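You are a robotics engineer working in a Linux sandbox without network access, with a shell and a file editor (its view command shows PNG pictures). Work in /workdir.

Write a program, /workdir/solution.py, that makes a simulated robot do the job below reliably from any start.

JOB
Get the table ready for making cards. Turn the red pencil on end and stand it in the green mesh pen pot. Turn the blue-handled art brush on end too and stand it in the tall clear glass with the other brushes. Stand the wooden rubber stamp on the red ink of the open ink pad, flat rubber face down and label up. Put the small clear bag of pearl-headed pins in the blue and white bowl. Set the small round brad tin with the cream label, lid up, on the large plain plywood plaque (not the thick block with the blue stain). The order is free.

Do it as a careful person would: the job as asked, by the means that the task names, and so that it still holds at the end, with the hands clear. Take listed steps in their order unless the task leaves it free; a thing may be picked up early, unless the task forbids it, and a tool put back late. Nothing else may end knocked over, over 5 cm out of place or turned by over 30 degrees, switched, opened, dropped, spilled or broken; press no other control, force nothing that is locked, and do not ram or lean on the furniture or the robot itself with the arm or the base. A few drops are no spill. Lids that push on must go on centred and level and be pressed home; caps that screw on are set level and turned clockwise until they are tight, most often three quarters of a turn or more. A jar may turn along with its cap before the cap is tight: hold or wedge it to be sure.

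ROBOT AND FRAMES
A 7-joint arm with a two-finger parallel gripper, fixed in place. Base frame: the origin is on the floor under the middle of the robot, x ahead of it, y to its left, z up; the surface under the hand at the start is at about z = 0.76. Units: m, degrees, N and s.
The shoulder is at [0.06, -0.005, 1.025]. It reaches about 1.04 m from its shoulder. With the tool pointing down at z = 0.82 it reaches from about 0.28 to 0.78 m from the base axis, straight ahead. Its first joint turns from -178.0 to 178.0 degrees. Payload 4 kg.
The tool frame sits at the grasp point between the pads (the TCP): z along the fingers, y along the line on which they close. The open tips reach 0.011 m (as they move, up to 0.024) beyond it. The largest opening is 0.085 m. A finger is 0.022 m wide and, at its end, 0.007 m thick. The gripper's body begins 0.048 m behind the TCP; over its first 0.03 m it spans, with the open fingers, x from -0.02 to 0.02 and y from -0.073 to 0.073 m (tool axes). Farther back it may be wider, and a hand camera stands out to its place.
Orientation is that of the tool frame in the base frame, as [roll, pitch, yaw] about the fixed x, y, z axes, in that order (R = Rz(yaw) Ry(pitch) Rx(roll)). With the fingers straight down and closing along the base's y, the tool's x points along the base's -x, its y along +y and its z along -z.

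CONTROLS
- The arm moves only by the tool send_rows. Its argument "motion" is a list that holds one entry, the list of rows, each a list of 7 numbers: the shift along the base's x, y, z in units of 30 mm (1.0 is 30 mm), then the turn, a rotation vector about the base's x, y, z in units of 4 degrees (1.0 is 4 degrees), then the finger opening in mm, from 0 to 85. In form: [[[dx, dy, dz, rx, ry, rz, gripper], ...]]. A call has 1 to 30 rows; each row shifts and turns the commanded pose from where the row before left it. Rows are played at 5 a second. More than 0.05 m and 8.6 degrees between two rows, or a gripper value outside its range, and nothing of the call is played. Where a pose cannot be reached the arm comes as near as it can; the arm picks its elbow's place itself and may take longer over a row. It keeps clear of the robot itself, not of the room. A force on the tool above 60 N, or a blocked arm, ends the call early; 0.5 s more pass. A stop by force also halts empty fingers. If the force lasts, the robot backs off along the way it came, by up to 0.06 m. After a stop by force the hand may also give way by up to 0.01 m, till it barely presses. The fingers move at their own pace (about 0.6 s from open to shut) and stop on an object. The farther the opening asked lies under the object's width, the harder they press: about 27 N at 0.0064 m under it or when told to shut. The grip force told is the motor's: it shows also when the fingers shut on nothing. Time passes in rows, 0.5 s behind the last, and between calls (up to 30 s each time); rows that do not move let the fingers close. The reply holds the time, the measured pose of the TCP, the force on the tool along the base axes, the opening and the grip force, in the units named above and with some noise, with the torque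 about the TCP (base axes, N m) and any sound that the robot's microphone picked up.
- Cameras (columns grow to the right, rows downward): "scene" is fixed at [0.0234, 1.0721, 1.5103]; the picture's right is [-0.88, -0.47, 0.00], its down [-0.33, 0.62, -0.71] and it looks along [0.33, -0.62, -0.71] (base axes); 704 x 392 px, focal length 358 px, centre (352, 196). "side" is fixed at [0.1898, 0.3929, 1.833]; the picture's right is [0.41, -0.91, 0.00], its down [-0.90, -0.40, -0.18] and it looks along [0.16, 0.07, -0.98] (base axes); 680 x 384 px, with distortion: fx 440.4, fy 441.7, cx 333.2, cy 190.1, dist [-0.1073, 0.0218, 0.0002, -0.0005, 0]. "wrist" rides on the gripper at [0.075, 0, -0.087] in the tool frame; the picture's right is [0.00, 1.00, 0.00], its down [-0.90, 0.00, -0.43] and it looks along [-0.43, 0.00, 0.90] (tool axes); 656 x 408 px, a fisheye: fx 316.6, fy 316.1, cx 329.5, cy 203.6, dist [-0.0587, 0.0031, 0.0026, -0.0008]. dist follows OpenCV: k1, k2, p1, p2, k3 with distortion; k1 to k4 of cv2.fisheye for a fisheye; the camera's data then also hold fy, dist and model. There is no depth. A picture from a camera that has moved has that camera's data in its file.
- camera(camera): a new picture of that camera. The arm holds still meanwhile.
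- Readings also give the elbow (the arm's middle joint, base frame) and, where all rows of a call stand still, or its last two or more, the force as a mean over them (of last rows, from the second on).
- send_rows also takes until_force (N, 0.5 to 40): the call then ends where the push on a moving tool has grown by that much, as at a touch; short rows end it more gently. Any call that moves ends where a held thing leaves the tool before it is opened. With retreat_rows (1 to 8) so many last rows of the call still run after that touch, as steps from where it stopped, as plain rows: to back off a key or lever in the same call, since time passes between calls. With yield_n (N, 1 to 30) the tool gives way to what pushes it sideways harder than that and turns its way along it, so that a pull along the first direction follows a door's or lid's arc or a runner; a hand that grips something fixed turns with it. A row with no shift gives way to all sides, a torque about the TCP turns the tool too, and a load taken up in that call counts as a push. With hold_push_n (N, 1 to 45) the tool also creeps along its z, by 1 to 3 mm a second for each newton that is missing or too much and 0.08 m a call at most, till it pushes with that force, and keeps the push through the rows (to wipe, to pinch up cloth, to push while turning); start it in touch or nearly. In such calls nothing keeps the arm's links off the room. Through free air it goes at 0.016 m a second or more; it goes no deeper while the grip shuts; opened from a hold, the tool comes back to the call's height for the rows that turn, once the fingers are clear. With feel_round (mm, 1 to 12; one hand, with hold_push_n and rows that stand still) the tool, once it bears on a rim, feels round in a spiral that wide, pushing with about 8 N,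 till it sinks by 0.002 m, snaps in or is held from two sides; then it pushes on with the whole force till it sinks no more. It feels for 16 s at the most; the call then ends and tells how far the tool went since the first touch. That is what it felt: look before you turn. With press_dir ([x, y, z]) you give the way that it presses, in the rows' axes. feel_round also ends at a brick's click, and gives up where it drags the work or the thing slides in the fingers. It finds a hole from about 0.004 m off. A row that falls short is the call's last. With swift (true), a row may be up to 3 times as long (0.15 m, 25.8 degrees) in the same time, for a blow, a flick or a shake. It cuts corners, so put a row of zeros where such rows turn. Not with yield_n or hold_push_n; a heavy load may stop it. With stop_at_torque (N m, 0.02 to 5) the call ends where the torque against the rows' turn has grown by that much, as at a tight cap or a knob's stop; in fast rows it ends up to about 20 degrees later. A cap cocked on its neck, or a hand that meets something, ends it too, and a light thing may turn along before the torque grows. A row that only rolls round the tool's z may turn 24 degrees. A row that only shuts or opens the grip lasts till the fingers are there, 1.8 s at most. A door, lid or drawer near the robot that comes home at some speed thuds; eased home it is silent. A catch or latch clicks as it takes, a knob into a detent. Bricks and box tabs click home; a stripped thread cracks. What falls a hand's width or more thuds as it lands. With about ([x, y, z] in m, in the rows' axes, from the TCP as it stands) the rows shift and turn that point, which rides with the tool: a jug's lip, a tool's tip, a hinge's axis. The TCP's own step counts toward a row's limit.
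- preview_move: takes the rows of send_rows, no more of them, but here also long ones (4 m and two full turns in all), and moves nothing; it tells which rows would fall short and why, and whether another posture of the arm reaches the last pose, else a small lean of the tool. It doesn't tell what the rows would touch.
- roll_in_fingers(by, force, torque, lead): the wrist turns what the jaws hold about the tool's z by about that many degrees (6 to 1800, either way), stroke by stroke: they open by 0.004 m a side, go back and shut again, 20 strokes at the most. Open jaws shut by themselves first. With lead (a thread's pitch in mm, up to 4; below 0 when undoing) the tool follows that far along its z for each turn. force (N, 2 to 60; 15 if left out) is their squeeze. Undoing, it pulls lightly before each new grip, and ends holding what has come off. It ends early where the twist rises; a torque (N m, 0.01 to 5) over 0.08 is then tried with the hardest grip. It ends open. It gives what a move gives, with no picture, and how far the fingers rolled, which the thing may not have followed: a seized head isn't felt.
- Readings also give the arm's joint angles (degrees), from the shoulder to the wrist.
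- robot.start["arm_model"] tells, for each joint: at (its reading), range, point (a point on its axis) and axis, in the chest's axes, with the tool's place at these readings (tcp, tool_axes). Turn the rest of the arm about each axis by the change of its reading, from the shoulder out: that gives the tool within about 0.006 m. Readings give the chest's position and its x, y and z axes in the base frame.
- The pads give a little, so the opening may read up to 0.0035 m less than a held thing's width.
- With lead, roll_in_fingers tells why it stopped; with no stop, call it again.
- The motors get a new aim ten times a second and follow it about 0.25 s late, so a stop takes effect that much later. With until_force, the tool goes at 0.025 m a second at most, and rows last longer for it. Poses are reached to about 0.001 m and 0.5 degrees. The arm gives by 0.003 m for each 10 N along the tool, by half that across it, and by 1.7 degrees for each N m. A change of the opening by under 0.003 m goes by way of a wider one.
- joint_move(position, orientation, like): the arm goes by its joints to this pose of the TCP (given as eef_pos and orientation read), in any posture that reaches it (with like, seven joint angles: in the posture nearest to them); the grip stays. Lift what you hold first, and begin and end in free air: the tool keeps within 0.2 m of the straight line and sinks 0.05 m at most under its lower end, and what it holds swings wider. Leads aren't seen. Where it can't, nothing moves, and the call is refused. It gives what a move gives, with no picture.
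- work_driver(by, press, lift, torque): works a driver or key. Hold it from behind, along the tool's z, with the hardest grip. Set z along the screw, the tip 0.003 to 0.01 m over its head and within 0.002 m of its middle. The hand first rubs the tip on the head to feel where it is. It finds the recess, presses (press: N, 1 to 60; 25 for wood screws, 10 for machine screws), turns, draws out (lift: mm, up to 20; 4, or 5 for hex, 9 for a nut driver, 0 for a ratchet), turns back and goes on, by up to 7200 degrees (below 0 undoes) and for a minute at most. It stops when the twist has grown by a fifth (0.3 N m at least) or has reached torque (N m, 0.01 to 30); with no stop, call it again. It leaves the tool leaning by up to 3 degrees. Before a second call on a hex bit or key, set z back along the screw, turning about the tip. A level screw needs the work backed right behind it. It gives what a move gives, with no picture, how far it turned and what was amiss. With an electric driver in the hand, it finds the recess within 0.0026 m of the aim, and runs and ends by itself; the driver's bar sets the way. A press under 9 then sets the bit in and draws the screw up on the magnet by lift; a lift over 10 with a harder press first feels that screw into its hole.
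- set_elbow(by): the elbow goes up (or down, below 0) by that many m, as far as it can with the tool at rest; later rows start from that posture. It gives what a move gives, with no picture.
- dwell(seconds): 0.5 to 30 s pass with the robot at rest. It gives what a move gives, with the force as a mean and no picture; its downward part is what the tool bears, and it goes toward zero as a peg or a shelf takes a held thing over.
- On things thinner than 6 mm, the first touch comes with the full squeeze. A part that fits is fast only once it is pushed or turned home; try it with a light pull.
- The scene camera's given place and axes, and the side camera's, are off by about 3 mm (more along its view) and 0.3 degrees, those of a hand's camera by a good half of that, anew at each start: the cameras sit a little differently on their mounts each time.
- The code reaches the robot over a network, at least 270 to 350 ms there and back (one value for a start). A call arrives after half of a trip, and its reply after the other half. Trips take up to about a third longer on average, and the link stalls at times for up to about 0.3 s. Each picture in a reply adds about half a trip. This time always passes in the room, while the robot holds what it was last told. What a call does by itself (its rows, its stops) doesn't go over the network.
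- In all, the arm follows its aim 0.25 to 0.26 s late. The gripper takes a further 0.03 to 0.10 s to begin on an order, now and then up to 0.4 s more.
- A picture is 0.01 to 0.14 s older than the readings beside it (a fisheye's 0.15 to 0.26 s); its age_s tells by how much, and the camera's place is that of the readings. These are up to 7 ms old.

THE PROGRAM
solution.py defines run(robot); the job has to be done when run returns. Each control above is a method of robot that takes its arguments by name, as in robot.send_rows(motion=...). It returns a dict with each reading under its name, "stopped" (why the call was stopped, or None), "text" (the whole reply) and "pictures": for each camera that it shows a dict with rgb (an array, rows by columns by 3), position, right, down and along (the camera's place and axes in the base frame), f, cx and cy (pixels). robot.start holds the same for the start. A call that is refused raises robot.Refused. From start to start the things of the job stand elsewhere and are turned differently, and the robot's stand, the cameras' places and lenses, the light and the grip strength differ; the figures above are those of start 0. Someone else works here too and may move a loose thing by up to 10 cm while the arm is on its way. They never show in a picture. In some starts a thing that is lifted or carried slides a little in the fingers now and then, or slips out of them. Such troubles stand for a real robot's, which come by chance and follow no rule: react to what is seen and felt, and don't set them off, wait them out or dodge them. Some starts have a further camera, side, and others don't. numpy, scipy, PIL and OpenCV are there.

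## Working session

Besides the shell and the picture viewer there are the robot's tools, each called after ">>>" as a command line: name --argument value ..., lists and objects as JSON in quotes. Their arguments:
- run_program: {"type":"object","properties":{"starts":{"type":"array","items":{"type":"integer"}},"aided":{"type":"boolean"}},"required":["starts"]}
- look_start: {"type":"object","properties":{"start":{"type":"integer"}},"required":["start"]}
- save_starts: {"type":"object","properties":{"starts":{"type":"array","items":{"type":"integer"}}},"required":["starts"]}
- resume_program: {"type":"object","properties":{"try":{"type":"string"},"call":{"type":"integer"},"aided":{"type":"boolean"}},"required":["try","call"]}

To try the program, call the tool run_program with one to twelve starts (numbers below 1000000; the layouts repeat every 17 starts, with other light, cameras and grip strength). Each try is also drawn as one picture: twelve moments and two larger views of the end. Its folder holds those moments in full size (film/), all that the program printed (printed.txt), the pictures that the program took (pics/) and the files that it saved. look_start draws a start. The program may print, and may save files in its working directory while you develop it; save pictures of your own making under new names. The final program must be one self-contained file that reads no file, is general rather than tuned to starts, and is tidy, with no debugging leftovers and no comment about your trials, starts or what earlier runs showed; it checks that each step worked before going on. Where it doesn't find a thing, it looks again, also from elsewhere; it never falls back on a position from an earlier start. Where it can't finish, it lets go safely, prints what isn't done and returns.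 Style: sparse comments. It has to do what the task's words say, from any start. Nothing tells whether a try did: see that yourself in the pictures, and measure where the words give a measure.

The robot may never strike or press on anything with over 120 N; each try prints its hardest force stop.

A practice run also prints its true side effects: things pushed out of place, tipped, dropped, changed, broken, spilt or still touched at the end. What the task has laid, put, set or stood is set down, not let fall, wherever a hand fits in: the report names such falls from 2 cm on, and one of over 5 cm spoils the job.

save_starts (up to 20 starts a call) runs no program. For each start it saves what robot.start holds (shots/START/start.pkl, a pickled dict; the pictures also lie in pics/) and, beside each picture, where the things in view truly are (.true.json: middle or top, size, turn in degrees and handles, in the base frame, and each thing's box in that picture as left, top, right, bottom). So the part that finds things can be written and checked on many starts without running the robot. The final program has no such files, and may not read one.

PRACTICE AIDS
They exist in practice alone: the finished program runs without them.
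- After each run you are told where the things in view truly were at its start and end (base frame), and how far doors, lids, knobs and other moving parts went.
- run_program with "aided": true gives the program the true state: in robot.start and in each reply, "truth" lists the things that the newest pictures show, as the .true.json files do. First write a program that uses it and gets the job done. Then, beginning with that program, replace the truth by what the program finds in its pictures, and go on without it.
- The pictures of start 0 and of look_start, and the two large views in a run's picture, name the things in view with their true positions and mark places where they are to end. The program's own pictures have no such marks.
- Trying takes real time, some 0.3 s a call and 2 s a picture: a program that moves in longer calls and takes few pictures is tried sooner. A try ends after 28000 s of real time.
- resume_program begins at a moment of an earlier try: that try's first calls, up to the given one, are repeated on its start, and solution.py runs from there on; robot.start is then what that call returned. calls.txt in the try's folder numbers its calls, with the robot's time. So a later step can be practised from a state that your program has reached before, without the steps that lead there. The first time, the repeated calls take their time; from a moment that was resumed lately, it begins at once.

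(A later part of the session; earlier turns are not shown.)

```bash
cd /workdir && cat src/c_things* src/c_eyes*
```

```text
# ---------------------------------------------------------------- the things

HEIGHT = {"stamp": 0.028, "pad": 0.014, "tin": 0.022, "plaque": 0.009, "bag": 0.046, "bowl": 0.06,
          "brush": 0.01, "glass": 0.15, "pencil": 0.008, "pot": 0.098}
LENGTH = {"brush": 0.225, "pencil": 0.172}
FLOOR = {"pad": 0.014, "plaque": 0.009, "bowl": 0.022, "glass": 0.013, "pot": 0.004}
PLACE = {"stamp": "pad", "tin": "plaque", "bag": "bowl", "brush": "glass", "pencil": "pot"}


def block(length, width, height):
    return np.vstack([sheet(length, width, z) for z in line(0.002, height, 0.01)])


def cup(bottom, top, height):
    return np.vstack([ring(bottom + (top - bottom) * z / height, z) for z in line(0, height, 0.007)])


def rod(name):
    return line([-LENGTH[name] / 2, 0, HEIGHT[name] / 2], [LENGTH[name] / 2, 0, HEIGHT[name] / 2])


# Surface points in each thing's own frame: the origin is under its middle, x runs along its length
# (toward the bristles of the brush and the point of the pencil).
SHAPE = {"stamp": block(0.062, 0.032, 0.028), "plaque": block(0.12, 0.08, 0.009),
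         "pad": np.vstack([block(0.11, 0.072, 0.016), sheet(0.11, 0.072, 0.008) + [0, 0.072, 0]]),
         "tin": np.vstack([cup(0.034, 0.036, 0.022), cup(0.01, 0.024, 0.022)]),
         "bag": np.vstack([block(0.062, 0.06, 0.012), block(0.062, 0.012, 0.046) + [0, 0.024, 0]]),
         "bowl": np.vstack([ring(r, 0.008 + 0.052 * (r / 0.064) ** 2.6) for r in line(0.008, 0.064, 0.002)]),
         "glass": cup(0.026, 0.032, 0.15), "pot": cup(0.038, 0.04, 0.098),
         "brush": rod("brush"), "pencil": rod("pencil")}
# The room that the brushes in the glass may take up, till they have been looked at.
CROWN = np.vstack([ring(0.035, z) for z in line(0.15, 0.245, 0.01)])


@dataclass
class Thing:
    name: str
    at: np.ndarray
    yaw: float = 0.0
    score: float = 1.0
    seen: float = 1.0
    sharp: float = 1.0
    contents: np.ndarray = field(default_factory=lambda: np.zeros((0, 3)))

    def spot(self):
        return np.r_[self.at, self.yaw]

    def place(self, local):
        return self.at + local @ spin(self.yaw).T

    def local(self, points):
        return (points - self.at) @ spin(self.yaw)

    def points(self):
        return np.vstack([self.place(SHAPE[self.name]), self.at + self.contents])

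    def apart(self, other):
        return np.linalg.norm((self.place(SHAPE[self.name]) - other.place(SHAPE[self.name]))[:, :2], axis=1).max()


@dataclass
class Hold:
    """Where a held thing's frame sits in the tool frame."""
    name: str
    at: np.ndarray
    matrix: np.ndarray
    width: float

    @classmethod
    def taking(cls, thing, pose, width):
        return cls(thing.name, to_tool(pose, thing.at), axes(pose).T @ spin(thing.yaw), width)

    def place(self, local):
        return self.at + local @ self.matrix.T

    def balls(self):
        points = SHAPE[self.name]
        points = points[::max(1, len(points) // 60)]
        return np.column_stack([self.place(points), np.full(len(points), 0.005)])

    def points(self, pose):
        return to_base(pose, self.place(SHAPE[self.name]))

    def frame(self, pose):
        return to_base(pose, self.at[None])[0], axes(pose) @ self.matrix

    def pose_for(self, local, place, matrix):
        """The pose that turns the thing to `matrix` and brings its point `local` to `place`."""
        turn = matrix @ self.matrix.T
        return pose_of(place - turn @ self.place(local), turn)


# ---------------------------------------------------------------- what the things look like

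def frame(x, y, z, step=0.008):
    corners = np.array([[x, y, z], [-x, y, z], [-x, -y, z], [x, -y, z], [x, y, z]])
    return np.vstack([line(a, b, step)[:-1] for a, b in zip(corners[:-1], corners[1:])])


def strip(start, end, ys=(0,), step=0.008):
    return np.vstack([line([start, y, 0.004], [end, y, 0.004], step) for y in ys])


def rings(radii, z, count=32):
    return np.vstack([ring(radius, z, count) for radius in radii])


def beads(*which):
    return np.vstack([PEARLS[i] + ring(0.003, 0, 5) for i in which])


PEARLS = np.array([[0.1, -9.2, 5.3], [-13, -8.1, 5.2], [-25.1, 14.8, 12.9], [11.6, -12.3, 5.3], [23.1, -16.9, 4.9],
                   [27.6, -4.1, 5.4], [-23, 24.8, 29.6], [-7.2, 25.1, 31.4], [-16.1, 24.2, 14.2]]) / 1000

# The turns to try, and the cues (map, points, poor mean, good mean). The first cue holds at any turn
# and only narrows the search.
TURNS = {"stamp": range(0, 180, 10), "pad": range(0, 360, 8), "plaque": range(0, 180, 8), "bag": range(0, 360, 8),
         "brush": range(0, 360, 2), "pencil": range(0, 360, 3)}
CROSSING = np.vstack([ring(0.002, 0.004, 4), ring(0.014, 0.004, 20)])
CUES = {
    "stamp": [("wood", ring(0.011, 0.028, 8), 0.3, 0.5), ("spot", sheet(0.036, 0.008, 0.028, 0.004), 0.2, 0.45),
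              ("wood", frame(0.028, 0.013, 0.028), 0.5, 0.75), ("wood", frame(0.044, 0.029, 0.028), 0.55, 0.3),
              ("spot", frame(0.0235, 0.0105, 0.028, 0.004), 0.5, 0.3)],
    "pad": [("red", ring(0.026, 0.014, 12), 0.1, 0.2), ("red", frame(0.045, 0.026, 0.014, 0.02), 0.45, 0.7),
            ("dark", sheet(0.08, 0.04, 0.005, 0.04) + [0, 0.072, 0], 0.05, 0.3),
            ("red", frame(0.06, 0.041, 0.014), 0.4, 0.15), ("dark", frame(0.052, 0.033, 0.014), 0.25, 0.5)],
    "plaque": [("wood", rings((0.038, 0.052), 0.009, 8), 0.15, 0.25), ("wood", frame(0.055, 0.035, 0.009, 0.02), 0.45, 0.7),
               ("wood", frame(0.067, 0.047, 0.009), 0.3, 0.1), ("line", frame(0.052, 0.033, 0.009), 0.16, 0.08)],
    "tin": [("label", ring(0.019, 0.022, 8), 0.15, 0.3), ("label", rings((0.012, 0.02, 0.026), 0.022, 12), 0.25, 0.55),
            ("wood", ring(0.02, 0.022, 16), 0.4, 0.1), ("line", ring(0.02, 0.022), 0.07, 0.03),
            ("print", rings((0.003, 0.008, 0.013), 0.022, 12), 0.04, 0.11), ("red", rings((0.003, 0.01), 0.022, 8), 0.25, 0.1),
            ("spot", ring(0.0315, 0.022), 0.04, 0.14)],
    "bag": [("spot", rings((0.012, 0.024), 0.008, 7), 0.12, 0.2), ("red", beads(1, 2), 0.1, 0.3),
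            ("wood", beads(0), 0.3, 0.65), ("spot", beads(3, 4, 5), 0.25, 0.5), ("spot", beads(6, 7, 8), 0.25, 0.45),
            ("red", beads(3, 4, 5), 0.2, 0.08), ("wood", beads(3, 4, 5), 0.3, 0.1), ("spot", ring(0.05, 0.004), 0.35, 0.18)],
    "bowl": [("rim", ring(0.064, 0.06, 16), 0.1, 0.2), ("rim", ring(0.064, 0.06, 64), 0.14, 0.28),
             ("rim", rings((0.04, 0.05, 0.057), 0.06), 0.1, 0.04), ("dark", ring(0.055, 0.06), 0.6, 0.3)],
    "pot": [("green", ring(0.039, 0.098, 12), 0.2, 0.3), ("green", ring(0.039, 0.098, 48), 0.22, 0.42),
            ("green", ring(0.047, 0.098), 0.55, 0.35), ("green", rings((0.015, 0.03), 0.006, 12), 0.3, 0.6)],
    "glass": [("line", ring(0.0313, 0.15, 16), 0.15, 0.3), ("line", ring(0.0313, 0.15, 64), 0.25, 0.48),
              ("line", rings((0.026, 0.037), 0.15), 0.36, 0.22), ("green", ring(0.0313, 0.15), 0.25, 0.1),
              ("red", np.vstack([rings((0.008, 0.016, 0.022), z, 16) for z in (0.08, 0.11, 0.14)]), -0.06, 0.06)],
    "brush": [("blue", CROSSING, 0.06, 0.12), ("blue", strip(-0.03, 0.048, (-0.002, 0.002), 0.015), 0.3, 0.55),
              ("blue", strip(-0.104, -0.035, (-0.0015, 0, 0.0015), 0.015), 0.05, 0.25),
              ("blue", strip(-0.1, 0.05, (-0.011, 0.011)), 0.3, 0.12), ("blue", strip(0.06, 0.11), 0.4, 0.15),
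              ("wood", strip(0.088, 0.102, step=0.003), 0.05, 0.35)],
    "pencil": [("red", CROSSING, 0.06, 0.12), ("red", strip(-0.058, 0.068, (-0.002, 0.002), 0.02), 0.3, 0.5),
               ("red", strip(0.005, 0.068, (-0.003, 0, 0.003), 0.015), 0.08, 0.25),
               ("red", strip(-0.058, -0.005, (-0.003, 0, 0.003), 0.015), 0.08, 0.25),
               ("red", strip(-0.06, 0.07, (-0.01, 0.01)), 0.3, 0.12), ("red", strip(0.082, 0.1, step=0.003), 0.2, 0.06),
               ("red", strip(-0.073, -0.067, step=0.002), 0.4, 0.15), ("red", strip(-0.084, -0.079, step=0.002), 0.03, 0.2),
               ("red", strip(-0.11, -0.094, step=0.003), 0.3, 0.1)]}

# Edges (map, points on the thing, points just off it) give the exact place.
EDGES = {
    "stamp": [("wood", frame(0.03, 0.015, 0.028, 0.003), frame(0.0325, 0.0175, 0.028, 0.003)),
              ("spot", frame(0.0185, 0.0045, 0.028, 0.001), frame(0.0225, 0.008, 0.028, 0.001))],
    "pad": [("red", frame(0.05, 0.031, 0.014, 0.004), frame(0.0535, 0.0345, 0.014, 0.004)),
            ("dark", frame(0.0515, 0.0325, 0.014, 0.004), frame(0.0555, 0.0365, 0.014, 0.004))],
    "plaque": [("wood", frame(0.0588, 0.0388, 0.009, 0.004), frame(0.0615, 0.0415, 0.009, 0.004))],
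    "tin": [("light", ring(0.0267, 0.022, 64), ring(0.0295, 0.022, 64)), ("cream", ring(0.0267, 0.022, 64), ring(0.0295, 0.022, 64))],
    "bag": [("spot", beads(*range(9)), ring(0.046, 0.004)), ("red", beads(1, 2), beads(0)), ("wood", beads(0), beads(1, 3))],
    "bowl": [("blue line", ring(0.064, 0.06, 96), ring(0.061, 0.06, 96))],
    "pot": [("green", ring(0.039, 0.096, 64), ring(0.0425, 0.096, 64)),
            ("line", ring(0.039, 0.096, 64), rings((0.035, 0.043), 0.096))],
    "glass": [("line", ring(0.0313, 0.15, 96), rings((0.0283, 0.0343), 0.15, 48))],
    "brush": [("blue", strip(-0.105, 0.05, (-0.002, 0, 0.002), 0.004), strip(-0.105, 0.05, (-0.006, -0.004, 0.004, 0.006))),
              ("blue", strip(0.047, 0.052, step=0.001), strip(0.054, 0.059, step=0.001)),
              ("wood", strip(0.085, 0.09, step=0.001), strip(0.078, 0.083, step=0.001))],
    "pencil": [("red", strip(-0.06, 0.07, (-0.003, 0, 0.003), 0.004), strip(-0.06, 0.07, (-0.007, -0.005, 0.005, 0.007))),
               ("red", strip(-0.061, -0.056, step=0.001), strip(-0.069, -0.064, step=0.001)),
               ("red", strip(0.066, 0.071, step=0.001), strip(0.074, 0.079, step=0.001))]}
SHARP = {"stamp": 0.7, "pad": 0.6, "plaque": 0.3, "tin": 0.35, "bag": 1.7, "bowl": 0.22, "pot": 0.55, "glass": 0.3,
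         "brush": 1.2, "pencil": 1.6}
PAINT = {"brush": ("blue", -0.112, 0.053), "pencil": ("red", -0.062, 0.072)}
SEAT = {"pad": (0.05, 0.033), "plaque": (0.058, 0.038), "bowl": (0.035, 0.035)}
FOUND = 0.3


def frames_of(spots):
    """The frames of things that lie level at the spots [x, y, z, yaw]."""
    return spots[:, :3], spin(spots[:, 3])


def grid(low, high, step):
    x, y = np.meshgrid(np.arange(low[0], high[0], step), np.arange(low[1], high[1], step))
    return np.column_stack([x.ravel(), y.ravel(), np.full(x.size, TABLE), np.zeros(x.size)])


def cue_value(views, cue, frames, unseen=0.5):
    kind, points, poor, good = cue
    mean, share = read(views, kind, points, frames)
    trust = ramp(share, 0.05, 0.3)
    return trust * (0.02 + 0.98 * ramp(mean, poor, good)) + (1 - trust) * unseen


def sharpness(views, edges, frames):
    total = 0.0
    for kind, on, off in edges:
        (inside, share), (outside, other) = read(views, kind, on, frames), read(views, kind, off, frames)
        total = total + (inside - outside) * ramp(np.minimum(share, other), 0.05, 0.15)
    return total


def fitted(views, name, spot):
    """The thing at the spot nearby where its edges lie best on the pictures, approached in ever finer steps."""
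    turn = np.degrees(1 / np.linalg.norm(SHAPE[name][:, :2], axis=1).max())
    moves = np.array(list(product((0, -1, 1), (0, -1, 1), (0,), (0, -turn, turn) if name in TURNS else (0,))))
    for step in (0.003, 0.0015, 0.0007, 0.0003):
        for _ in range(3):
            spots = spot + step * moves
            sharp = sharpness(views, EDGES[name], frames_of(spots))
            spot = spots[np.argmax(sharp)]
            if np.argmax(sharp) == 0:
                break
    frames = frames_of(spot[None])
    score = np.prod([cue_value(views, cue, frames) for cue in CUES[name][1:]]) * ramp(sharp.max() / SHARP[name], 0.5, 1)
    seen = read(views, *EDGES[name][0][:2], frames)[1][0]
    return Thing(name, spot[:3], spot[3], score, seen, sharp.max())


def search(views, name, spots, hint=None):
    """The best match for a thing that lies about one of the spots, or None."""
    first, *others = CUES[name]
    turns = np.array(TURNS.get(name, [0]))
    spots = np.repeat(spots[cue_value(views, first, frames_of(spots), unseen=0.0) > 0.1], len(turns), axis=0)
    spots[:, 3], values = np.resize(turns, len(spots)), np.ones(len(spots))
    for cue in others:
        if len(spots):
            values = values * cue_value(views, cue, frames_of(spots))
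            spots, values = spots[values > 0.025], values[values > 0.025]
    matches = [] if hint is None else [fitted(views, name, hint.spot())]
    if len(spots):
        values = np.sqrt(values) * sharpness(views, EDGES[name], frames_of(spots))
    while len(spots) and len(matches) < 5:
        start = spots[np.argmax(values)]
        matches.append(fitted(views, name, start))
        apart = (np.linalg.norm(spots[:, :2] - start[:2], axis=1) > 0.012) | (np.abs(wrap(spots[:, 3] - start[3])) > 30)
        spots, values = spots[apart], values[apart]
    matches = [match for match in matches if match.score > FOUND]
    return max(matches, key=lambda match: np.sqrt(match.score * match.seen) * match.sharp, default=None)


def brushes_in(views, glass):
    """Points along the brushes that stand in the glass, from its foot, found by their heads of bristles."""
    spots = grid(glass.at - 0.06, glass.at + 0.06, 0.0015)
    head = line([0, 0, 0.214], [0, 0, 0.226], 0.003)
    reads = [read([view], "wood", head, frames_of(spots)) for view in views]
    values = np.min([np.where(share > 0.5, mean, 0.6) for mean, share in reads], axis=0)
    values = values * (np.sum([share > 0.5 for _, share in reads], axis=0) > 1)
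    places, brushes = spots[:, :3] - glass.at, []
    while values.max() > 0.35:
        top = places[np.argmax(values)]
        group = (np.linalg.norm(places - top, axis=1) < 0.007) & (values > 0)
        top = np.average(places[group], axis=0, weights=values[group])
        crossing = top * min(0.85, 0.027 / np.linalg.norm(top)) + 0.15 * UP
        slope = (top + 0.22 * UP - crossing) / 0.07
        brushes.append(line(crossing - 0.137 * slope, crossing + 0.09 * slope))
        values[group] = 0
    print('     heads', [b[-5].round(3).tolist() for b in brushes])  # dev
    return np.vstack(brushes + [np.zeros((0, 3))])


def standing_rod(views, name, holder):
    """How clearly a rod of the right colour stands in the holder, and points along it from the holder's foot."""
    inner, mouth = (0.02, 0.028) if holder.name == "glass" else (0.034, 0.036)
    feet, crossings = ([p for p in grid((-r, -r), (r + 0.001, r + 0.001), step)[:, :3] - TABLE * UP if np.linalg.norm(p) <= r]
                       for r, step in ((inner, 0.006), (mouth, 0.003)))
    feet, crossings = np.swapaxes(list(product(feet, crossings)), 0, 1)
    feet = feet + FLOOR[holder.name] * UP
    along = unit(crossings + HEIGHT[holder.name] * UP - feet)
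    across = unit(np.cross(along, [1, 0, 0]))
    frames = holder.at + feet, np.stack([along, across, np.cross(along, across)], -1)
    start, end = (0.09, 0.16) if name == "brush" else (0.06, 0.145)
    core = line([start, 0, 0], [end, 0, 0], 0.008)
    flanks = np.vstack([core[::2] + offset for offset in np.roll(ring(0.01, 0, 6), 1, axis=1)])
    values = np.mean([sharpness([view], [(PAINT[name][0], core, flanks)], frames) for view in views], axis=0)
    best = np.argmax(values)
    return values[best], line(feet[best], feet[best] + LENGTH[name] * along[best])


def regripped(view, hold):
    """The hold on a rod as the picture shows it, after a slide along itself or a swing between the pads."""
    kind, start, end = PAINT[hold.name]
    paint = np.array([[start, 0, 0.005 if hold.name == "brush" else 0.008], [end, 0, 0.008]])
    steps = np.outer(np.arange(0.001, 0.012, 0.001), [1, 0, 0])
    edges = [(kind, paint[0] + steps, paint[0] - steps), (kind, paint[1] - steps, paint[1] + steps),
             (kind, line(*paint), np.vstack([paint[0] - 3 * steps, paint[1] + steps]))]
    body, along = hold.place(SHAPE[hold.name]), hold.matrix[:, 0]
    pivot = body[np.argmin(np.linalg.norm(body - 0.015 * UP, axis=1))]
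    slides, swings = np.array(list(product(np.linspace(-0.04, 0.04, 81), np.linspace(-30, 30, 121)))).T
    turns = Rotation.from_euler("y", swings, degrees=True).as_matrix()
    places = pivot + np.einsum("nij,nj->ni", turns, hold.at - pivot + slides[:, None] * along)
    frames = to_base(view.pose, places), axes(view.pose) @ turns @ hold.matrix
    values = sharpness([view.between_fingers(kind)], edges, frames) - 8 * np.abs(slides) - 0.01 * np.abs(swings)
    best = np.argmax(values)
    print('    ', hold.name, 'slide', slides[best].round(4), swings[best], values[best].round(2), values[len(values) // 2].round(2))  # dev
    return replace(hold, at=places[best], matrix=turns[best] @ hold.matrix) if values[best] > 1.3 else hold


class Eyes:
    """Takes pictures with the hand camera and keeps track of where the things are."""

    def __init__(self, robot, pilot):
        self.robot, self.pilot = robot, pilot
        self.things = {}
        self.unfit = None

    def look(self):
        reply = self.robot.camera(camera="wrist")
        dev_log(self, reply)  # dev
        return View(reply["pictures"]["wrist"], self.pilot.pose, self.pilot.width)

    def seated(self, name, spots):
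        """Raises the spots on the pad, on the plaque and in the bowl to the height at which a thing rests there."""
        for seat, half in SEAT.items():
            if name in PLACE and seat in self.things:
                on = (np.abs(self.things[seat].local(spots[:, :3])[:, :2]) < half).all(1)
                spots[on, 2] = TABLE + FLOOR[seat]
        return spots

    def uncovered(self, name, views):
        """The views without what is hidden by a thing that has been set on this one."""
        for load, seat in PLACE.items():
            if seat == name and load in self.things and name in self.things and self.things[load].at[2] > TABLE + 0.004:
                views = [view.behind(self.things[load].points()) for view in views]
        return views

    def keep(self, found):
        known = self.things.get(found.name)
        if known:
            period = 180 if found.name in ("stamp", "plaque") else 360
            found.yaw, found.contents = known.yaw + wrap(found.yaw - known.yaw, period), known.contents
        elif found.name == "glass":
            found.contents = CROWN
        self.things[found.name] = found

    def find(self, name, views):
        """Looks for a thing all over the table, and tells whether it was found."""
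        spots = grid((0.1, -0.5), (1.0, 1.0), 0.003)
        spots = spots[np.linalg.norm(spots[:, :2] - SHOULDER[:2], axis=1) < 0.98]
        found = search(self.uncovered(name, views), name, self.seated(name, spots))
        print('     find', name, found and (found.spot().round(3).tolist(), round(float(found.score), 2), round(float(found.seen), 2), round(float(found.sharp), 2)))  # dev
        if found:
            self.keep(found)
        return found is not None

    def locate(self, name, views):
        """The thing as the views show it near its last known place; at a new place it has to be in full sight."""
        known = self.things[name]
        spots = self.seated(name, grid(known.at - 0.13, known.at + 0.13, 0.003))
        found = search(self.uncovered(name, views), name, spots, known)
        if found and (np.linalg.norm((found.at - known.at)[:2]) < 0.012 or found.score > 0.5 and found.seen > 0.7):
            return found
        return None

    def refresh(self, name, views):
        """Notes where the thing is now; returns how far that is from its last known place, or None if unseen."""
        known, found = self.things[name], self.locate(name, views)
        print('     refresh', name, found and (found.spot().round(3).tolist(), round(float(found.score), 2), round(float(found.seen), 2), round(float(found.sharp), 2), round(1000 * float(np.linalg.norm(found.at - known.at)), 1)))  # dev
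        if found is None:
            return None
        self.keep(found)
        return found.apart(known)

    def watch(self, view, *but):
        """Notes the other things nearby that the view shows at a new place, and tells whether there were any."""
        moved = False
        for name, known in list(self.things.items()):
            if name not in but and np.linalg.norm(known.at - view.position) < 0.5:
                found = self.locate(name, [view])
                if found and np.linalg.norm(found.at - known.at) > 0.03:
                    print('     watch', name, known.at.round(3), found.at.round(3))  # dev
                    self.keep(found)
                    moved = True
        return moved

    def chart(self, views):
        """Notes where there is no bare table to lay a thing on, leaving aside the known things."""
        spots = grid((0.0, -0.6), (1.1, 1.1), 0.01)
        plain, share = read(views, "plain", sheet(0.008, 0.008, 0, 0.008), frames_of(spots))
        known = cKDTree(np.vstack([thing.points()[:, :2] for thing in self.things.values()] + [SHOULDER[:2]]))
        self.unfit = cKDTree(spots[(plain * share < 0.55) & (known.query(spots[:, :2])[0] > 0.025), :2])

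    def bare(self, thing):
        return self.unfit.query(thing.points()[:, :2])[0].min() > 0.015

    def in_place(self, name, views):
        """Whether the views of its place show the thing there as it is meant to be."""
        target = self.things[PLACE[name]]
        if name in LENGTH:
            clearness, body = standing_rod(views, name, target)
            print('     standing', name, round(float(clearness), 2), body[[0, -1]].round(3).tolist())  # dev
            if clearness > 0.4:
                self.things.pop(name, None)
                target.contents = np.vstack([target.contents, body])
            return clearness > 0.4
        if name == "bag":
            filled = read(views, "spot", rings((0.006, 0.016, 0.026), 0.032), frames_of(target.spot()[None]))[0][0]
            print('     filled', round(float(filled), 2))  # dev
            return filled > 0.12
        if name not in self.things or self.refresh(name, views) is None:
            return False
        offsets = np.abs(target.local(self.things[name].place(SHAPE[name]))[:, :2]).max(0)
        print('     offsets', name, offsets.round(4))  # dev
        return (offsets < ((0.05, 0.031) if name == "stamp" else (0.064, 0.048))).all()
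```

```bash
cd /workdir && cat src/d_pilot* src/e_plan*
```

```text
# ---------------------------------------------------------------- moving

class Pilot:
    """Moves the hand and keeps the latest readings."""

    def __init__(self, robot):
        self.robot = robot
        self.arm = Arm(robot.start)
        self.aim = OPEN
        self.note(robot.start)

    def note(self, reply):
        if "eef_pos" in reply:
            matrix = Rotation.from_euler("xyz", reply["orientation"], degrees=True).as_matrix()
            self.pose = pose_of(reply["eef_pos"], matrix)
            self.width = reply["grip_width"]
            self.force, self.time = np.array(reply["ft_force"]), reply.get('time_s')  # dev
            self.q = np.radians(reply["joint angles"])
        return reply.get("stopped")

    def rows(self, poses):
        poses = np.vstack([self.pose, poses])
        matrices = axes(poses)
        turns = Rotation.from_matrix(matrices[1:] @ np.swapaxes(matrices[:-1], 1, 2)).as_rotvec(degrees=True)
        return np.column_stack([np.diff(poses[:, :3], axis=0) / 0.03, turns / 4,
                                np.full(len(turns), 1000 * self.aim)]).tolist()

    def play(self, poses, **options):
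        """Follows the poses; returns why it stopped early, if it did."""
        for part in np.array_split(poses, -(-len(poses) // 30)):
            reply = self.robot.send_rows(motion=[self.rows(part)], **options)
            stopped = self.note(reply)
            if stopped:
                return stopped
            if "out of reach" in reply["text"] or np.linalg.norm(self.pose[:3] - part[-1, :3]) > 0.02:
                print('DBG', len(part), part[-1].round(4), self.pose.round(4), reply['text'])  # dev
                raise FellShort("the arm fell short")
        return None

    def near(self, goal):
        goal = np.array(goal, float)
        goal[3] = self.pose[3] + wrap(goal[3] - self.pose[3])
        return goal

    def follow(self, poses):
        stopped = self.play(poses)
        if stopped:
            raise Trouble(f"a move was stopped ({stopped})")

    def move(self, *goals, step=0.03, turn=6.0):
        self.follow(sampled([self.pose] + [self.near(goal) for goal in goals], step, turn))

    def feel(self, goal, force=4.0, step=0.004):
        """Moves toward the goal until something is touched, and tells whether it was."""
        stopped = self.play(sampled([self.pose, self.near(goal)], step, 3.0), until_force=force)
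        if stopped: print('     feel:', stopped, (self.pose - self.near(goal))[:3].round(4), self.force)  # dev
        return bool(stopped)

    def land(self, goal, force):
        """Lowers the hand till it touches near the goal; returns how far above the goal that was, or None."""
        touched = self.feel(shifted(goal, 0.005 * UP), force + 1) or self.feel(shifted(goal, -0.014 * UP), force, 0.0012)
        return self.pose[2] - goal[2] if touched else None

    def fingers(self, width, rows=1):
        aims = np.linspace(self.width, width, rows + 1)[1:]
        self.aim = width
        self.note(self.robot.send_rows(motion=[[[0, 0, 0, 0, 0, 0, 1000 * min(w, OPEN)] for w in aims]]))

    def reaches(self, waypoints):
        poses = sampled([self.pose] + list(waypoints), 0.12, 25.0)
        try:
            return "fall short" not in self.robot.preview_move(motion=[self.rows(poses)])["text"]
        except self.robot.Refused:
            return False

    def jump(self, pose, q):
        orientation = Rotation.from_matrix(axes(pose)).as_euler("xyz", degrees=True)
        try:
            stopped = self.note(self.robot.joint_move(position=pose[:3].tolist(), orientation=orientation.tolist(),
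                                                      like=np.degrees(q).tolist()))
        except self.robot.Refused:
            print('DBG refused', sys.exc_info()[1])  # dev
            return False
        if stopped:
            raise Trouble(f"a move was stopped ({stopped})")
        return True


# ---------------------------------------------------------------- choosing grips and ways to set down

GRIP_STATION = {"brush": 0.064, "pencil": 0.054}


@dataclass
class Option:
    """A chain of poses that leads from free air to a grip or a release."""
    poses: np.ndarray
    opening: float
    cost: float
    width: float = 0.0


def above(pose, back=0.045, up=0.045):
    return shifted(pose, up * UP - back * axes(pose)[:, 2])


def viewpoint(camera, head, tilt):
    return pose_with(CAMERA, np.array(camera, float), head, tilt)


def viewpoints(thing, tall):
    """The places to look at a thing from close by; those from which `tall` points hide it cost more."""
    height = {"glass": 0.45, "pot": 0.34}.get(thing.name, 0.29 if thing.name in LENGTH else 0.26)
    options = []
    for back, turn, more in product((0.13, 0.19) if thing.name == "glass" else (-0.03, 0.02, 0.08, 0.14, 0.2),
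                                    (0, -45, 45), (0, 0.07, 0.14)):
        head, middle = outward(thing.at) + turn, thing.at + HEIGHT[thing.name] * UP
        camera = thing.at - back * level(head) + (height + more) * UP
        tilt = 16 + np.degrees(np.arctan2(back, camera[2] - middle[2]))
        hidden = tall.query(line(middle, camera))[0].min() < 0.025
        options.append(Option(viewpoint(camera, head, tilt)[None], OPEN,
                              8 * abs(back - 0.02) + abs(turn) / 70 + 10 * more + 2 * hidden))
    return options


def grip_at(point, head, tilt, width, opening, cost):
    """A grip whose lowest finger corner comes to the height of `point`, with the pads astride it."""
    t = np.radians(tilt)
    if width < 0.02:
        local = np.array([-0.011 * min(1, tilt / 20), 0, tip_reach(width)])
        rise = 0.011 * np.sin(t) * (1 - min(1, tilt / 20))
    else:
        local = np.array([-0.004 * np.sin(t), 0, tip_reach(width) - 0.009])
        rise = 0.009 * np.cos(t) + (0.011 - 0.004 * np.sin(t)) * np.sin(t)
    pose = pose_with(local, point + rise * UP, head, tilt)
    return Option(np.array([above(pose), above(pose, 0.015, 0.015), pose]), opening, cost, width)


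def grips(thing, flat=False):
    """The ways to take a thing; `flat` ones only serve to lay it down elsewhere."""
    name, at, yaw = thing.name, thing.at, thing.yaw
    tilts = (0, 8, 15, 22, 30, 38, 46)
    if name == "stamp":
        return [grip_at(at + 0.007 * UP, yaw + 90 * k, tilt, *((0.062, OPEN) if k % 2 else (0.032, 0.058)),
                        0.5 * (k % 2) + abs(tilt - 15) / 40) for k in range(4) for tilt in tilts]
    if name == "tin":
        return [grip_at(at + 0.005 * UP, outward(at) + turn, tilt, 0.071, OPEN, abs(turn) / 60 + abs(tilt - 15) / 40)
                for turn in range(-90, 91, 15) for tilt in tilts]
    if name == "bag":
        ends, slope = thing.place(np.array([[0, 0.013, 0.01], [0, 0.008, 0.003]]))
        return [grip_at(ends, yaw + 90 * k, tilt, 0.06, OPEN, abs(tilt - 15) / 40) if k % 2 else
                grip_at(slope, yaw + 90 * k, tilt, 0.043, 0.078, 3 + abs(tilt - 15) / 40)
                for k in range(4) for tilt in tilts]
    if flat:
        return [grip_at(thing.place(np.array([station, 0, 0.001])), yaw + turn, tilt, 0.008, 0.03,
                        20 * abs(station - 0.01) + tilt / 30)
                for station in (-0.035, -0.01, 0.01, 0.035) for turn in (0, 180) for tilt in (0, 20, 35)]
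    ends, best = ((1,), 55) if name == "brush" else ((1, -1), 48)
    return [grip_at(thing.place(np.array([end * GRIP_STATION[name], 0, 0.001])), yaw + 90 + 90 * end, best + more,
                    0.008, 0.03, abs(more) / 10 + 0.2 * (end > 0)) for end in ends for more in (-6, -3, 0, 4)]


def upright(ahead, lean, top):
    """A rod's frame: on end with its end `top` up, leaning by the level vector `lean` (radians)."""
    x = top * unit(UP + lean)
    y = unit(np.cross(x, level(ahead)))
    return np.column_stack([x, y, np.cross(x, y)])


def top_end(hold):
    return 1.0 if hold.matrix[0, 0] + hold.matrix[2, 0] < 0 else -1.0


def foot_of(hold):
    return np.array([-top_end(hold) * LENGTH[hold.name] / 2, 0, HEIGHT[hold.name] / 2])


def free_side(glass):
    """The level direction in which the mouth of the glass is farthest from the brushes in it."""
    standing = glass.contents[glass.contents[:, 2] > 0.13]
    if not len(standing):
        return -level(outward(glass.at))
    sides = level(np.arange(0, 360, 10.0))
    gaps = np.linalg.norm(0.018 * sides[:, None, :2] - standing[:, :2], axis=2)
    return sides[np.argmax(gaps.min(1) + 0.3 * gaps.mean(1))]


def standings(hold, holder):
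    """The ways to stand a held rod in its holder, where it ends leaning lightly toward the rim."""
    top, foot, options = top_end(hold), foot_of(hold), []
    glass = holder.name == "glass"
    free = free_side(holder)
    for turn in range(-126, 127, 12):
        ahead = outward(holder.at) + turn
        side, offset, lean = (free, 0.006, 0.09) if glass else (level(ahead), 0.021, 0.1)
        mouth = hold.pose_for(foot, holder.at + 0.006 * side + (HEIGHT[holder.name] + 0.02) * UP, upright(ahead, 0 * side, top))
        down = hold.pose_for(foot, holder.at + offset * side + FLOOR[holder.name] * UP, upright(ahead, lean * side, top))
        entries = [0.1 * UP, *(0.05 * level(ahead + np.array([180, 90, -90])))] if glass else [0.01 * UP]
        for entry in entries:
            porch = shifted(mouth, entry)
            gate = shifted(porch, -(0.06 if glass else 0.04) * level(ahead))
            options.append(Option(np.array([gate, porch, mouth, shifted(mouth, -0.05 * UP), down]),
                                  hold.width + 0.012, abs(turn) / 120 + 3 * entry[2]))
    return options


def settings(hold, spot, yaws, cost=0.0, tips=(0,)):
    """The ways to set a held thing down level at a spot, or tipped by a few degrees about the jaws' line."""
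    options = []
    for yaw in yaws:
        for tip in tips:
            pose = hold.pose_for(np.zeros(3), spot, spin(yaw))
            pose = pose_with(hold.at, spot + abs(tip) * 0.0004 * UP, pose[3], pose[4] + tip, pose[5])
            options.append(Option(np.array([above(pose, 0.02, 0.06), above(pose, 0.003, 0.02), pose]),
                                  min(OPEN, hold.width + 0.016),
                                  cost + abs(tip) / 20 + abs(wrap(pose[3] - outward(spot))) / 120))
    return options


def placings(hold, target):
    if hold.name in LENGTH:
        return standings(hold, target)
    spot = target.at + FLOOR[target.name] * UP
    if hold.name == "stamp":
        return [option for skew in (0, -6, 6, -12, 12)
                for option in settings(hold, spot, target.yaw + skew + np.array([0, 180]), abs(skew) / 8)]
    ahead = outward(spot) - bearing(hold.matrix[0])
    return settings(hold, spot, ahead + np.arange(-75, 76, 15), tips=(0, -12, 12, 24) if hold.name == "bag" else (0,))
```

```bash
cd /workdir && cat src/f_job* src/x_dev*
```

```text
# ---------------------------------------------------------------- the job

# Two rounds of views over the whole table: the camera's x and y, its head and its tilt.
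SURVEYS = [[viewpoint((x, y, 1.22), head, tilt) for x, y, head, tilt in views] for views in (
    ((0.33, 0.62, 90, 28), (0.38, 0.34, 90, 28), (0.4, 0.06, 90, 28), (0.42, -0.2, 70, 28), (0.62, 0.0, 20, 28),
     (0.56, 0.36, 40, 28)),
    ((0.42, 0.66, 55, 35), (0.22, 0.56, 70, 20), (0.5, 0.46, 40, 38), (0.38, 0.24, 35, 14), (0.58, 0.18, 20, 38),
     (0.46, -0.08, 0, 18)))]


class Hand:
    """Gets the hand, with what it holds, about the table and has it look at things."""

    def __init__(self, robot):
        self.pilot = Pilot(robot)
        self.eyes = Eyes(robot, self.pilot)
        self.things = self.eyes.things
        self.hold = None
        self.far = 0.6
        self.surveys = cycle(SURVEYS)

    def obstacles(self, *but):
        points = [thing.points() for name, thing in self.things.items() if name not in but]
        return cKDTree(np.vstack(points + [np.zeros((1, 3))]))

    def room(self):
        hold = self.hold
        balls = np.vstack([hand_balls(hold.width), hold.balls()]) if hold else hand_balls(self.pilot.aim)
        return Room(balls, self.obstacles(hold and hold.name), self.far)

    def go_straight(self, goal, then):
        pilot = self.pilot
        routes = self.room().routes(pilot.pose, pilot.near(goal))
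        if not routes:
            return False
        wholes = [route + [np.r_[p[:3], route[-1][3] + wrap(p[3] - route[-1][3]), p[4:]] for p in then] for route in routes]
        asked = Counter()
        for i in np.argsort(pilot.arm.room_along(pilot.q, wholes) < 0, kind="stable"):
            way = round(routes[i][-1][3])
            asked[way] += 1
            if asked[way] <= 3 and pilot.reaches(wholes[i][1:]):
                pilot.follow(sampled(routes[i], *((0.03, 6.0) if self.hold else (0.045, 8.0))))
                return True
        return False

    def go_by_swing(self, goal, then):
        pilot = self.pilot
        for leave, legs in islice(self.room().swings(pilot.arm, pilot.pose, pilot.q, goal, then), 6):
            if pilot.reaches([pilot.near(leave)]):
                pilot.move(leave)
                print('     swing', len(legs))  # dev
                if pilot.jump(*legs[0]):
                    if not all(pilot.jump(*leg) for leg in legs[1:]):
                        raise FellShort("a change of posture was refused")
                    pilot.move(goal)
                    return True
                if np.linalg.norm(pilot.pose[:3] - leave[:3]) > 0.01:
                    break
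        return False

    def reach(self, options):
        """Goes clear of all known things to the start of the best option that the arm gets to; returns that option."""
        choices = []
        for option in options:
            if option.cost < options[0].cost + 3 and all(
                    np.abs(wrap(option.poses[0, 3:] - other.poses[0, 3:])).max() > 20 for other in choices):
                choices.append(option)
        for _ in range(3):
            with suppress(FellShort):
                for go, option in product((self.go_straight, self.go_by_swing), choices[:4]):
                    if go(option.poses[0], option.poses[1:]):
                        return option
        raise NoWay("the arm finds no clear way")

    def rate(self, options, name, target=None, hold=None):
        """Keeps the options that are in reach and leave the hand room, the best first."""
        if not options:
            return []
        arm = self.pilot.arm
        _, postures, rooms = arm.postures(np.swapaxes([option.poses for option in options], 0, 1))
        others = self.obstacles(name, target)
        own = cKDTree(self.things[target].points()) if target in ("bowl", "glass", "pot") else None
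        kept = []
        for option, room, forearm in zip(options, rooms, arm.forearm(postures)):
            if room < 3:
                continue
            balls = hand_balls(option.opening)
            gap = min(clearance(option.poses, balls, others).min(), others.query(forearm)[0].min() - 0.06)
            close = clearance(sampled(option.poses, 0.03), balls, own).min() if own else 1.0
            if hold:
                gap = min(gap, clearance(option.poses[:1], hold.balls(), others)[0], lowest(option.poses[:1], hold.balls())[0] - TABLE)
            if hold and own and name in LENGTH:
                gap = min(gap, clearance(sampled(option.poses[:3], 0.01), hold.balls(), own).min())
            if gap < 0.003 or close < -0.006:
                continue
            beyond = max(0, to_base(option.poses[-1], balls[:, :3])[:, 0].max() - self.far)
            cost = max(0, 15 - room) / 6 + 100 * max(0, 0.025 - gap) + 200 * max(0, 0.015 - close) + 10 * beyond
            kept.append(replace(option, cost=option.cost + cost))
        return sorted(kept, key=lambda option: option.cost)

    def check_hold(self):
        """Notes where the held thing has slipped out of the fingers, if it has."""
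        hold = self.hold
        if hold and self.pilot.width < 0.0025:
            place, matrix = hold.frame(self.pilot.pose)
            self.things[hold.name] = Thing(hold.name, np.r_[place[:2], TABLE], bearing(matrix[:, 0]))
            self.hold = None
            raise Trouble(f"the {hold.name} has slipped out of the fingers")

    def look(self):
        """A picture, and the same without what the held thing hides."""
        self.check_hold()
        view = self.eyes.look()
        return view, view.behind(self.hold.points(self.pilot.pose)) if self.hold else view

    def look_from(self, options):
        if not self.hold:
            self.pilot.aim = OPEN
        option = self.reach(options)
        if not self.hold and self.pilot.width < OPEN - 0.004:
            self.pilot.fingers(OPEN)
        return option, self.look()[1]

    def survey(self, names):
        """Looks over the whole table for the things, a second time from elsewhere for those not found."""
        for poses in islice(self.surveys, 2):
            views = []
            for pose in poses:
                options = [Option(shifted(pose, rise * UP)[None], OPEN, 10 * rise) for rise in (0, 0.06, 0.12)]
                with suppress(NoWay):
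                    views.append(self.look_from(self.rate(options, self.hold and self.hold.name, hold=self.hold)
                                                or options[:not self.hold])[1])
            names = [name for name in names if not (views and self.eyes.find(name, views))]
            self.far = max([self.far] + [thing.at[0] for thing in self.things.values()])
            if self.eyes.unfit is None and views:
                self.eyes.chart(views)
            if not names:
                return
        raise Trouble(f"not found: {', '.join(names)}")

    def inspect(self, name, count=1):
        """Finds a thing from close by, trying other sides and then the whole table; returns `count` views of it."""
        held, lost = self.hold and self.hold.name, name not in self.things
        for _ in range(3):
            if lost:
                self.survey([name])
            tall = self.obstacles(*(other for other in self.things if other == name or HEIGHT[other] < 0.05))
            options, views, moved = self.rate(viewpoints(self.things[name], tall), held, hold=self.hold), [], None
            while options and len(views) < max(count, 2) and moved is None:
                chosen, view = self.look_from(options)
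                self.eyes.watch(view, name, held)
                views.append(view)
                options = [option for option in options
                           if np.linalg.norm(to_base(option.poses[0], CAMERA[None])[0, :2] - view.position[:2]) > 0.08]
                if len(views) >= count or not options:
                    moved = self.eyes.refresh(name, views[-count:])
            lost = moved is None
            if not lost and np.linalg.norm(self.things[name].at - view.position) < 0.6 and moved < 0.04:
                return views[-count:]
        raise Trouble(f"the {name} cannot be made out")


class Job(Hand):
    """Takes each thing, brings it to its place and checks that it is there."""

    def __init__(self, robot):
        super().__init__(robot)
        self.trusting = False

    def ways_to_place(self, hold):
        target = self.things[PLACE[hold.name]]
        return self.rate(placings(hold, target), hold.name, target.name, hold)

    def best_grip(self, thing):
        """The grip that serves best both for taking the thing and for bringing it to its place."""
        best, tried = None, set()
        seat = PLACE[thing.name] if thing.at[2] > TABLE + 0.004 else None
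        for grip in self.rate(grips(thing), thing.name, seat):
            if best and grip.cost > best.cost:
                break
            kind = (round(grip.poses[-1, 4]), grip.width)
            if kind in tried:
                continue
            tried.add(kind)
            ways = self.ways_to_place(Hold.taking(thing, grip.poses[-1], grip.width))
            if ways and (best is None or grip.cost + ways[0].cost < best.cost):
                best = replace(grip, cost=grip.cost + ways[0].cost)
        return best

    def confirm(self, name, view, slack):
        """Checks that the view shows the thing where it was thought to be, and the others too."""
        moved = self.eyes.refresh(name, [view])
        others = self.eyes.watch(view, name, self.hold and self.hold.name)
        if moved is None and not self.trusting:
            raise Trouble(f"the {name} is not seen where it was")
        if others or (moved or 0) > slack:
            raise Trouble("things have been moved")

    def take(self, name, grip):
        pilot, planned = self.pilot, Hold.taking(self.things[name], grip.poses[-1], grip.width)
        pilot.aim = OPEN if grip.opening > 0.04 else 0.06
        self.reach([grip])
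        self.confirm(name, self.look()[1], 0.02)
        pose = planned.pose_for(np.zeros(3), self.things[name].at, spin(self.things[name].yaw))
        pilot.aim = grip.opening
        try:
            pilot.move(above(pose, 0.035, 0.035))
            if pilot.feel(above(pose, 0.012, 0.012), 6.0):
                raise Trouble(f"the fingers met something over the {name}")
            self.confirm(name, self.look()[1], 0.012)
            if name in LENGTH:
                if (pilot.land(pose, 3.0) or 0) > 0.005:
                    raise Trouble(f"the fingers met something beside the {name}")
                pilot.move(shifted(pilot.pose, 0.0008 * UP))
            elif pilot.feel(pose, 6.0) and pilot.pose[2] > pose[2] + 0.005:
                raise Trouble(f"the fingers met something beside the {name}")
            self.confirm(name, self.look()[1], 0.012)
            pilot.fingers(0.0, 4)
            print('     width', name, pilot.width, pilot.force, 'tilt', pilot.pose[4].round(1))  # dev
            if abs(pilot.width - grip.width) > (0.02 if name == "bag" else 0.005):
                raise Trouble(f"the fingers missed the {name}")
        except Trouble:
            pilot.fingers(grip.opening, 2)
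            pilot.move(above(pilot.pose, 0.015, 0.03), above(pilot.pose), step=0.015)
            raise
        self.hold = Hold.taking(self.things[name], pilot.pose, grip.width)
        self.hold.at[1] = planned.at[1]
        pilot.move(shifted(pilot.pose, 0.012 * UP), step=0.006)
        pilot.move(shifted(pilot.pose, 0.04 * UP), step=0.015)
        self.check_hold()

    def aligned(self, way):
        """The way, corrected by a new look at the place and at how a rod sits in the fingers."""
        hold, (whole, rest) = self.hold, self.look()
        target = self.things[PLACE[hold.name]]
        if hold.name in LENGTH:
            self.hold = regripped(whole, hold)
            rest = whole.behind(self.hold.points(self.pilot.pose))
        self.confirm(target.name, rest, 0.018)
        if np.linalg.norm(self.hold.points(way.poses[0]) - hold.points(way.poses[0]), axis=1).max() > 0.02:
            raise Trouble(f"the {hold.name} has slid in the fingers")
        poses = [self.hold.pose_for(np.zeros(3), *hold.frame(pose)) for pose in way.poses]
        return replace(way, poses=shifted(poses, self.things[target.name].at - target.at))

    def release(self, opening):
        hold = self.hold
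        place, matrix = hold.frame(self.pilot.pose)
        self.pilot.fingers(opening, 4)
        self.things[hold.name], self.hold = Thing(hold.name, place, bearing(matrix[:, 0])), None
        self.things[hold.name].at[2] = self.eyes.seated(hold.name, np.r_[place[:2], TABLE, 0][None])[0, 2]

    def set_down(self, way, on_target=False):
        pilot, name = self.pilot, self.hold.name
        if on_target:
            way = self.aligned(way)
            pilot.move(way.poses[0])
        try:
            early = pilot.feel(way.poses[1], 4.0)
            if on_target and not early:
                way = self.aligned(way)
                pilot.move(way.poses[1])
            height = pilot.land(way.poses[2], 3.0)
            print('     landed', name, height)  # dev
            if height is None or height > 0.02:
                raise Trouble(f"the {name} did not come to rest where it should")
            if on_target:
                self.confirm(PLACE[name], self.look()[1], 0.012)
            self.check_hold()
        except Trouble:
            pilot.move(shifted(pilot.pose, (way.poses[0, 2] - pilot.pose[2]) * UP), step=0.015)
            raise
        self.release(way.opening)
        pilot.move(above(pilot.pose, 0.01, 0.02), above(pilot.pose, 0.04, 0.07), step=0.015)

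    def stand(self, way):
        pilot, name = self.pilot, self.hold.name
        way = self.aligned(way)
        try:
            for stage in (1, 2):
                pilot.move(way.poses[stage], step=0.015)
                way = self.aligned(way)
            pilot.move(way.poses[2])
            if pilot.feel(way.poses[3], 2.5):
                raise Trouble(f"the {name} met something at the mouth of the {PLACE[name]}")
            way = self.aligned(way)
            height = pilot.land(way.poses[4], 2.5)
            print('     landed', name, height)  # dev
            if height is None or height > 0.02:
                raise Trouble(f"the {name} did not come to rest in the {PLACE[name]}")
            self.confirm(PLACE[name], self.look()[1], 0.012)
        except Trouble:
            pilot.move(shifted(pilot.pose, max(0, way.poses[2, 2] - pilot.pose[2]) * UP), way.poses[1], step=0.012)
            raise
        holder = self.things[PLACE[name]]
        holder.contents = np.vstack([holder.contents, self.hold.points(pilot.pose) - holder.at])
        self.release(way.opening)
        del self.things[name]
        pilot.move(above(pilot.pose, 0.03, 0.0), above(pilot.pose, 0.07, 0.03), step=0.012)

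    def study(self, target):
        """Looks at a thing's place from close by; for the glass, also at where the brushes stand in it."""
        views = self.inspect(target, 3 if target == "glass" else 1)
        if target == "glass":
            self.things[target].contents = brushes_in(views, self.things[target])

    def deliver(self, name):
        """Brings the held thing to its place, and finds that place anew if it is not as expected."""
        for tries in range(4):
            self.trusting = tries > 1
            way = self.reach(self.ways_to_place(self.hold))
            print('   way', way.poses[-1].round(3), round(way.cost, 2), np.degrees(self.pilot.q).round())  # dev
            try:
                return self.stand(way) if name in LENGTH else self.set_down(way, on_target=True)
            except Trouble as trouble:
                if not self.hold:
                    raise
                print(f"{name}: {trouble}")
                self.pilot.fingers(0.0)
                self.check_hold()
                self.study(PLACE[name])
        raise Trouble(f"the {name} could not be put in its place")

    def free_spots(self, thing):
        """The thing at other spots and turns where the table is bare, with their costs, the nearest first."""
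        others, spots = self.obstacles(thing.name), []
        for dx, dy, turn in product(np.linspace(-0.24, 0.24, 9), np.linspace(-0.24, 0.24, 9), range(-180, 180, 30)):
            moved = replace(thing, at=np.r_[thing.at[:2] + [dx, dy], TABLE], yaw=thing.yaw + turn)
            if moved.at[0] < self.far - 0.08 and self.eyes.bare(moved) and others.query(moved.points())[0].min() > 0.03:
                spots.append((4 * np.hypot(dx, dy) + abs(turn) / 200, moved))
        return sorted(spots, key=lambda spot: spot[0])

    def shift(self, name, limit):
        """Lays a thing down on a free spot where a better grip than `limit` can be had."""
        thing = self.things[name]
        firsts = self.rate(grips(thing, flat=True), name)[:4]
        for _, moved in self.free_spots(thing)[:150 * bool(firsts)]:
            if not any(grip.cost < 0.8 for grip in self.rate(grips(moved), name)):
                continue
            for first in firsts:
                ways = self.rate(settings(Hold.taking(thing, first.poses[-1], first.width), moved.at, [moved.yaw]), name)
                second = ways and ways[0].cost < 2.5 and self.best_grip(moved)
                if second and second.cost < limit:
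                    print('   shift', name, limit, moved.spot().round(3), second.cost)  # dev
                    self.take(name, first)
                    self.set_down(self.reach(settings(self.hold, moved.at, [moved.yaw])))
                    return True
        return False

    def put_back(self):
        """Sets the held thing down where it was taken or on a bare spot; failing that, right below the hand."""
        thing = self.things[self.hold.name]
        spots = [(0.0, thing)] + self.free_spots(thing)[:60]
        with suppress(Trouble):
            ways = [way for cost, spot in spots for way in settings(self.hold, spot.at, [spot.yaw], cost)]
            self.set_down(self.reach(self.rate(ways, thing.name, hold=self.hold)))
        if self.hold:
            with suppress(Trouble):
                self.pilot.feel(np.r_[self.pilot.pose[:2], TABLE, self.pilot.pose[3:]], 3.0)
            self.release(min(OPEN, self.hold.width + 0.016))
            self.pilot.move(above(self.pilot.pose))

    def recover(self):
        """Gets the hand empty after a step that went wrong."""
        with suppress(Trouble):
            if self.hold:
                self.pilot.fingers(0.0)
                self.check_hold()
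                self.put_back()

    def bring(self, name):
        if name == "brush" or PLACE[name] not in self.things:
            self.study(PLACE[name])
        self.inspect(name)
        grip = self.best_grip(self.things[name])
        fair = 5.5 if name == "bag" else 4.0
        if (grip is None or grip.cost > fair) and self.shift(name, grip.cost - 1 if grip else np.inf):
            self.inspect(name)
            grip = self.best_grip(self.things[name])
        if grip is None:
            raise NoWay(f"there is no room to take the {name} and bring it to its place")
        print('   grip', name, grip.poses[-1].round(3), round(grip.cost, 2), self.pilot.time)  # dev
        self.take(name, grip)
        self.deliver(name)

    def in_place(self, name):
        thing, target = self.things.get(name), self.things.get(PLACE[name])
        if thing and target and np.linalg.norm(thing.at - target.at) > 0.1:
            return False
        return (self.eyes.in_place(name, self.inspect(PLACE[name]))
                or self.eyes.in_place(name, self.inspect(PLACE[name], 2)[1:]))

    def settle(self, name):
        """Works at a thing till it is seen in its place, and tells whether it is."""
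        for tries in range(7):
            self.trusting = tries > 2
            try:
                if self.in_place(name):
                    return True
                if tries < 6:
                    self.bring(name)
            except Trouble as trouble:
                print(f"{name}: {trouble}")
                self.recover()
        return False


def run(robot):
    job = Job(robot)
    dev_start(job)  # dev
    with suppress(Trouble):
        job.survey(list(CUES))
    for name in PLACE:
        job.settle(name)
    left = [name for name in reversed(PLACE) if not job.settle(name)]
    with suppress(Trouble):
        job.pilot.move(shifted(job.pilot.pose, 0.05 * UP))
    for name in left:
        print(f"Not done: the {name} is not in its place at the {PLACE[name]}.")
    if not left:
        print("All five things are in their places.")


import json, sys, builtins
np.set_printoptions(suppress=True, linewidth=200)
DEV = dict(log=[])
NAMES = {"rubber stamp": "stamp", "ink pad": "pad", "round brad tin": "tin", "plywood plaque": "plaque", "bag of pearl pins": "bag",
         "cereal bowl": "bowl", "art brush": "brush", "tall glass": "glass", "pencil": "pencil", "pen pot": "pot"}
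def print(*a):
    if a[0].startswith(' '):
        with open('dev.txt', 'a') as f: builtins.print(f"[{len(DEV['log']) - 1}]", *a, file=f)
    else:
        builtins.print(f"[{len(DEV['log']) - 1}]", *a)
        with open('dev.txt', 'a') as f: builtins.print(f"[{len(DEV['log']) - 1}] !!!", *a, file=f)
def dev_start(job): DEV['job'] = job
def dev_log(eyes, r):
    job = DEV['job']; h = job.hold; pic = r['pictures']['wrist']; pilot = eyes.pilot
    for t in r.get('truth', []):
        if h and NAMES.get(t['name']) == h.name and 'centre' in t:
            d = to_tool(pilot.pose, np.array(t['centre'])) - h.place(np.array([0, 0, HEIGHT[h.name] / 2]))
            if .006 < np.linalg.norm(d) < .06 and not (h.name == 'brush' and np.linalg.norm(d) > .02): print('     TRUE SLIDE', h.name, d.round(4), t['tilt'], pilot.width)
    tag = '/'.join(sys._getframe(i).f_code.co_name for i in (3, 4, 5))
    DEV['log'].append(dict(pose=pilot.pose.tolist(), width=pilot.width, time=pilot.time, truth=r.get('truth', []), tag=tag,
        hold=h and dict(name=h.name, at=h.at.tolist(), matrix=h.matrix.tolist()), things={n: t.spot().tolist() for n, t in eyes.things.items()},
        pic={k: np.array(v).tolist() for k, v in pic.items() if k != 'rgb'}))
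    json.dump(DEV['log'], open('views.json', 'w'))
```

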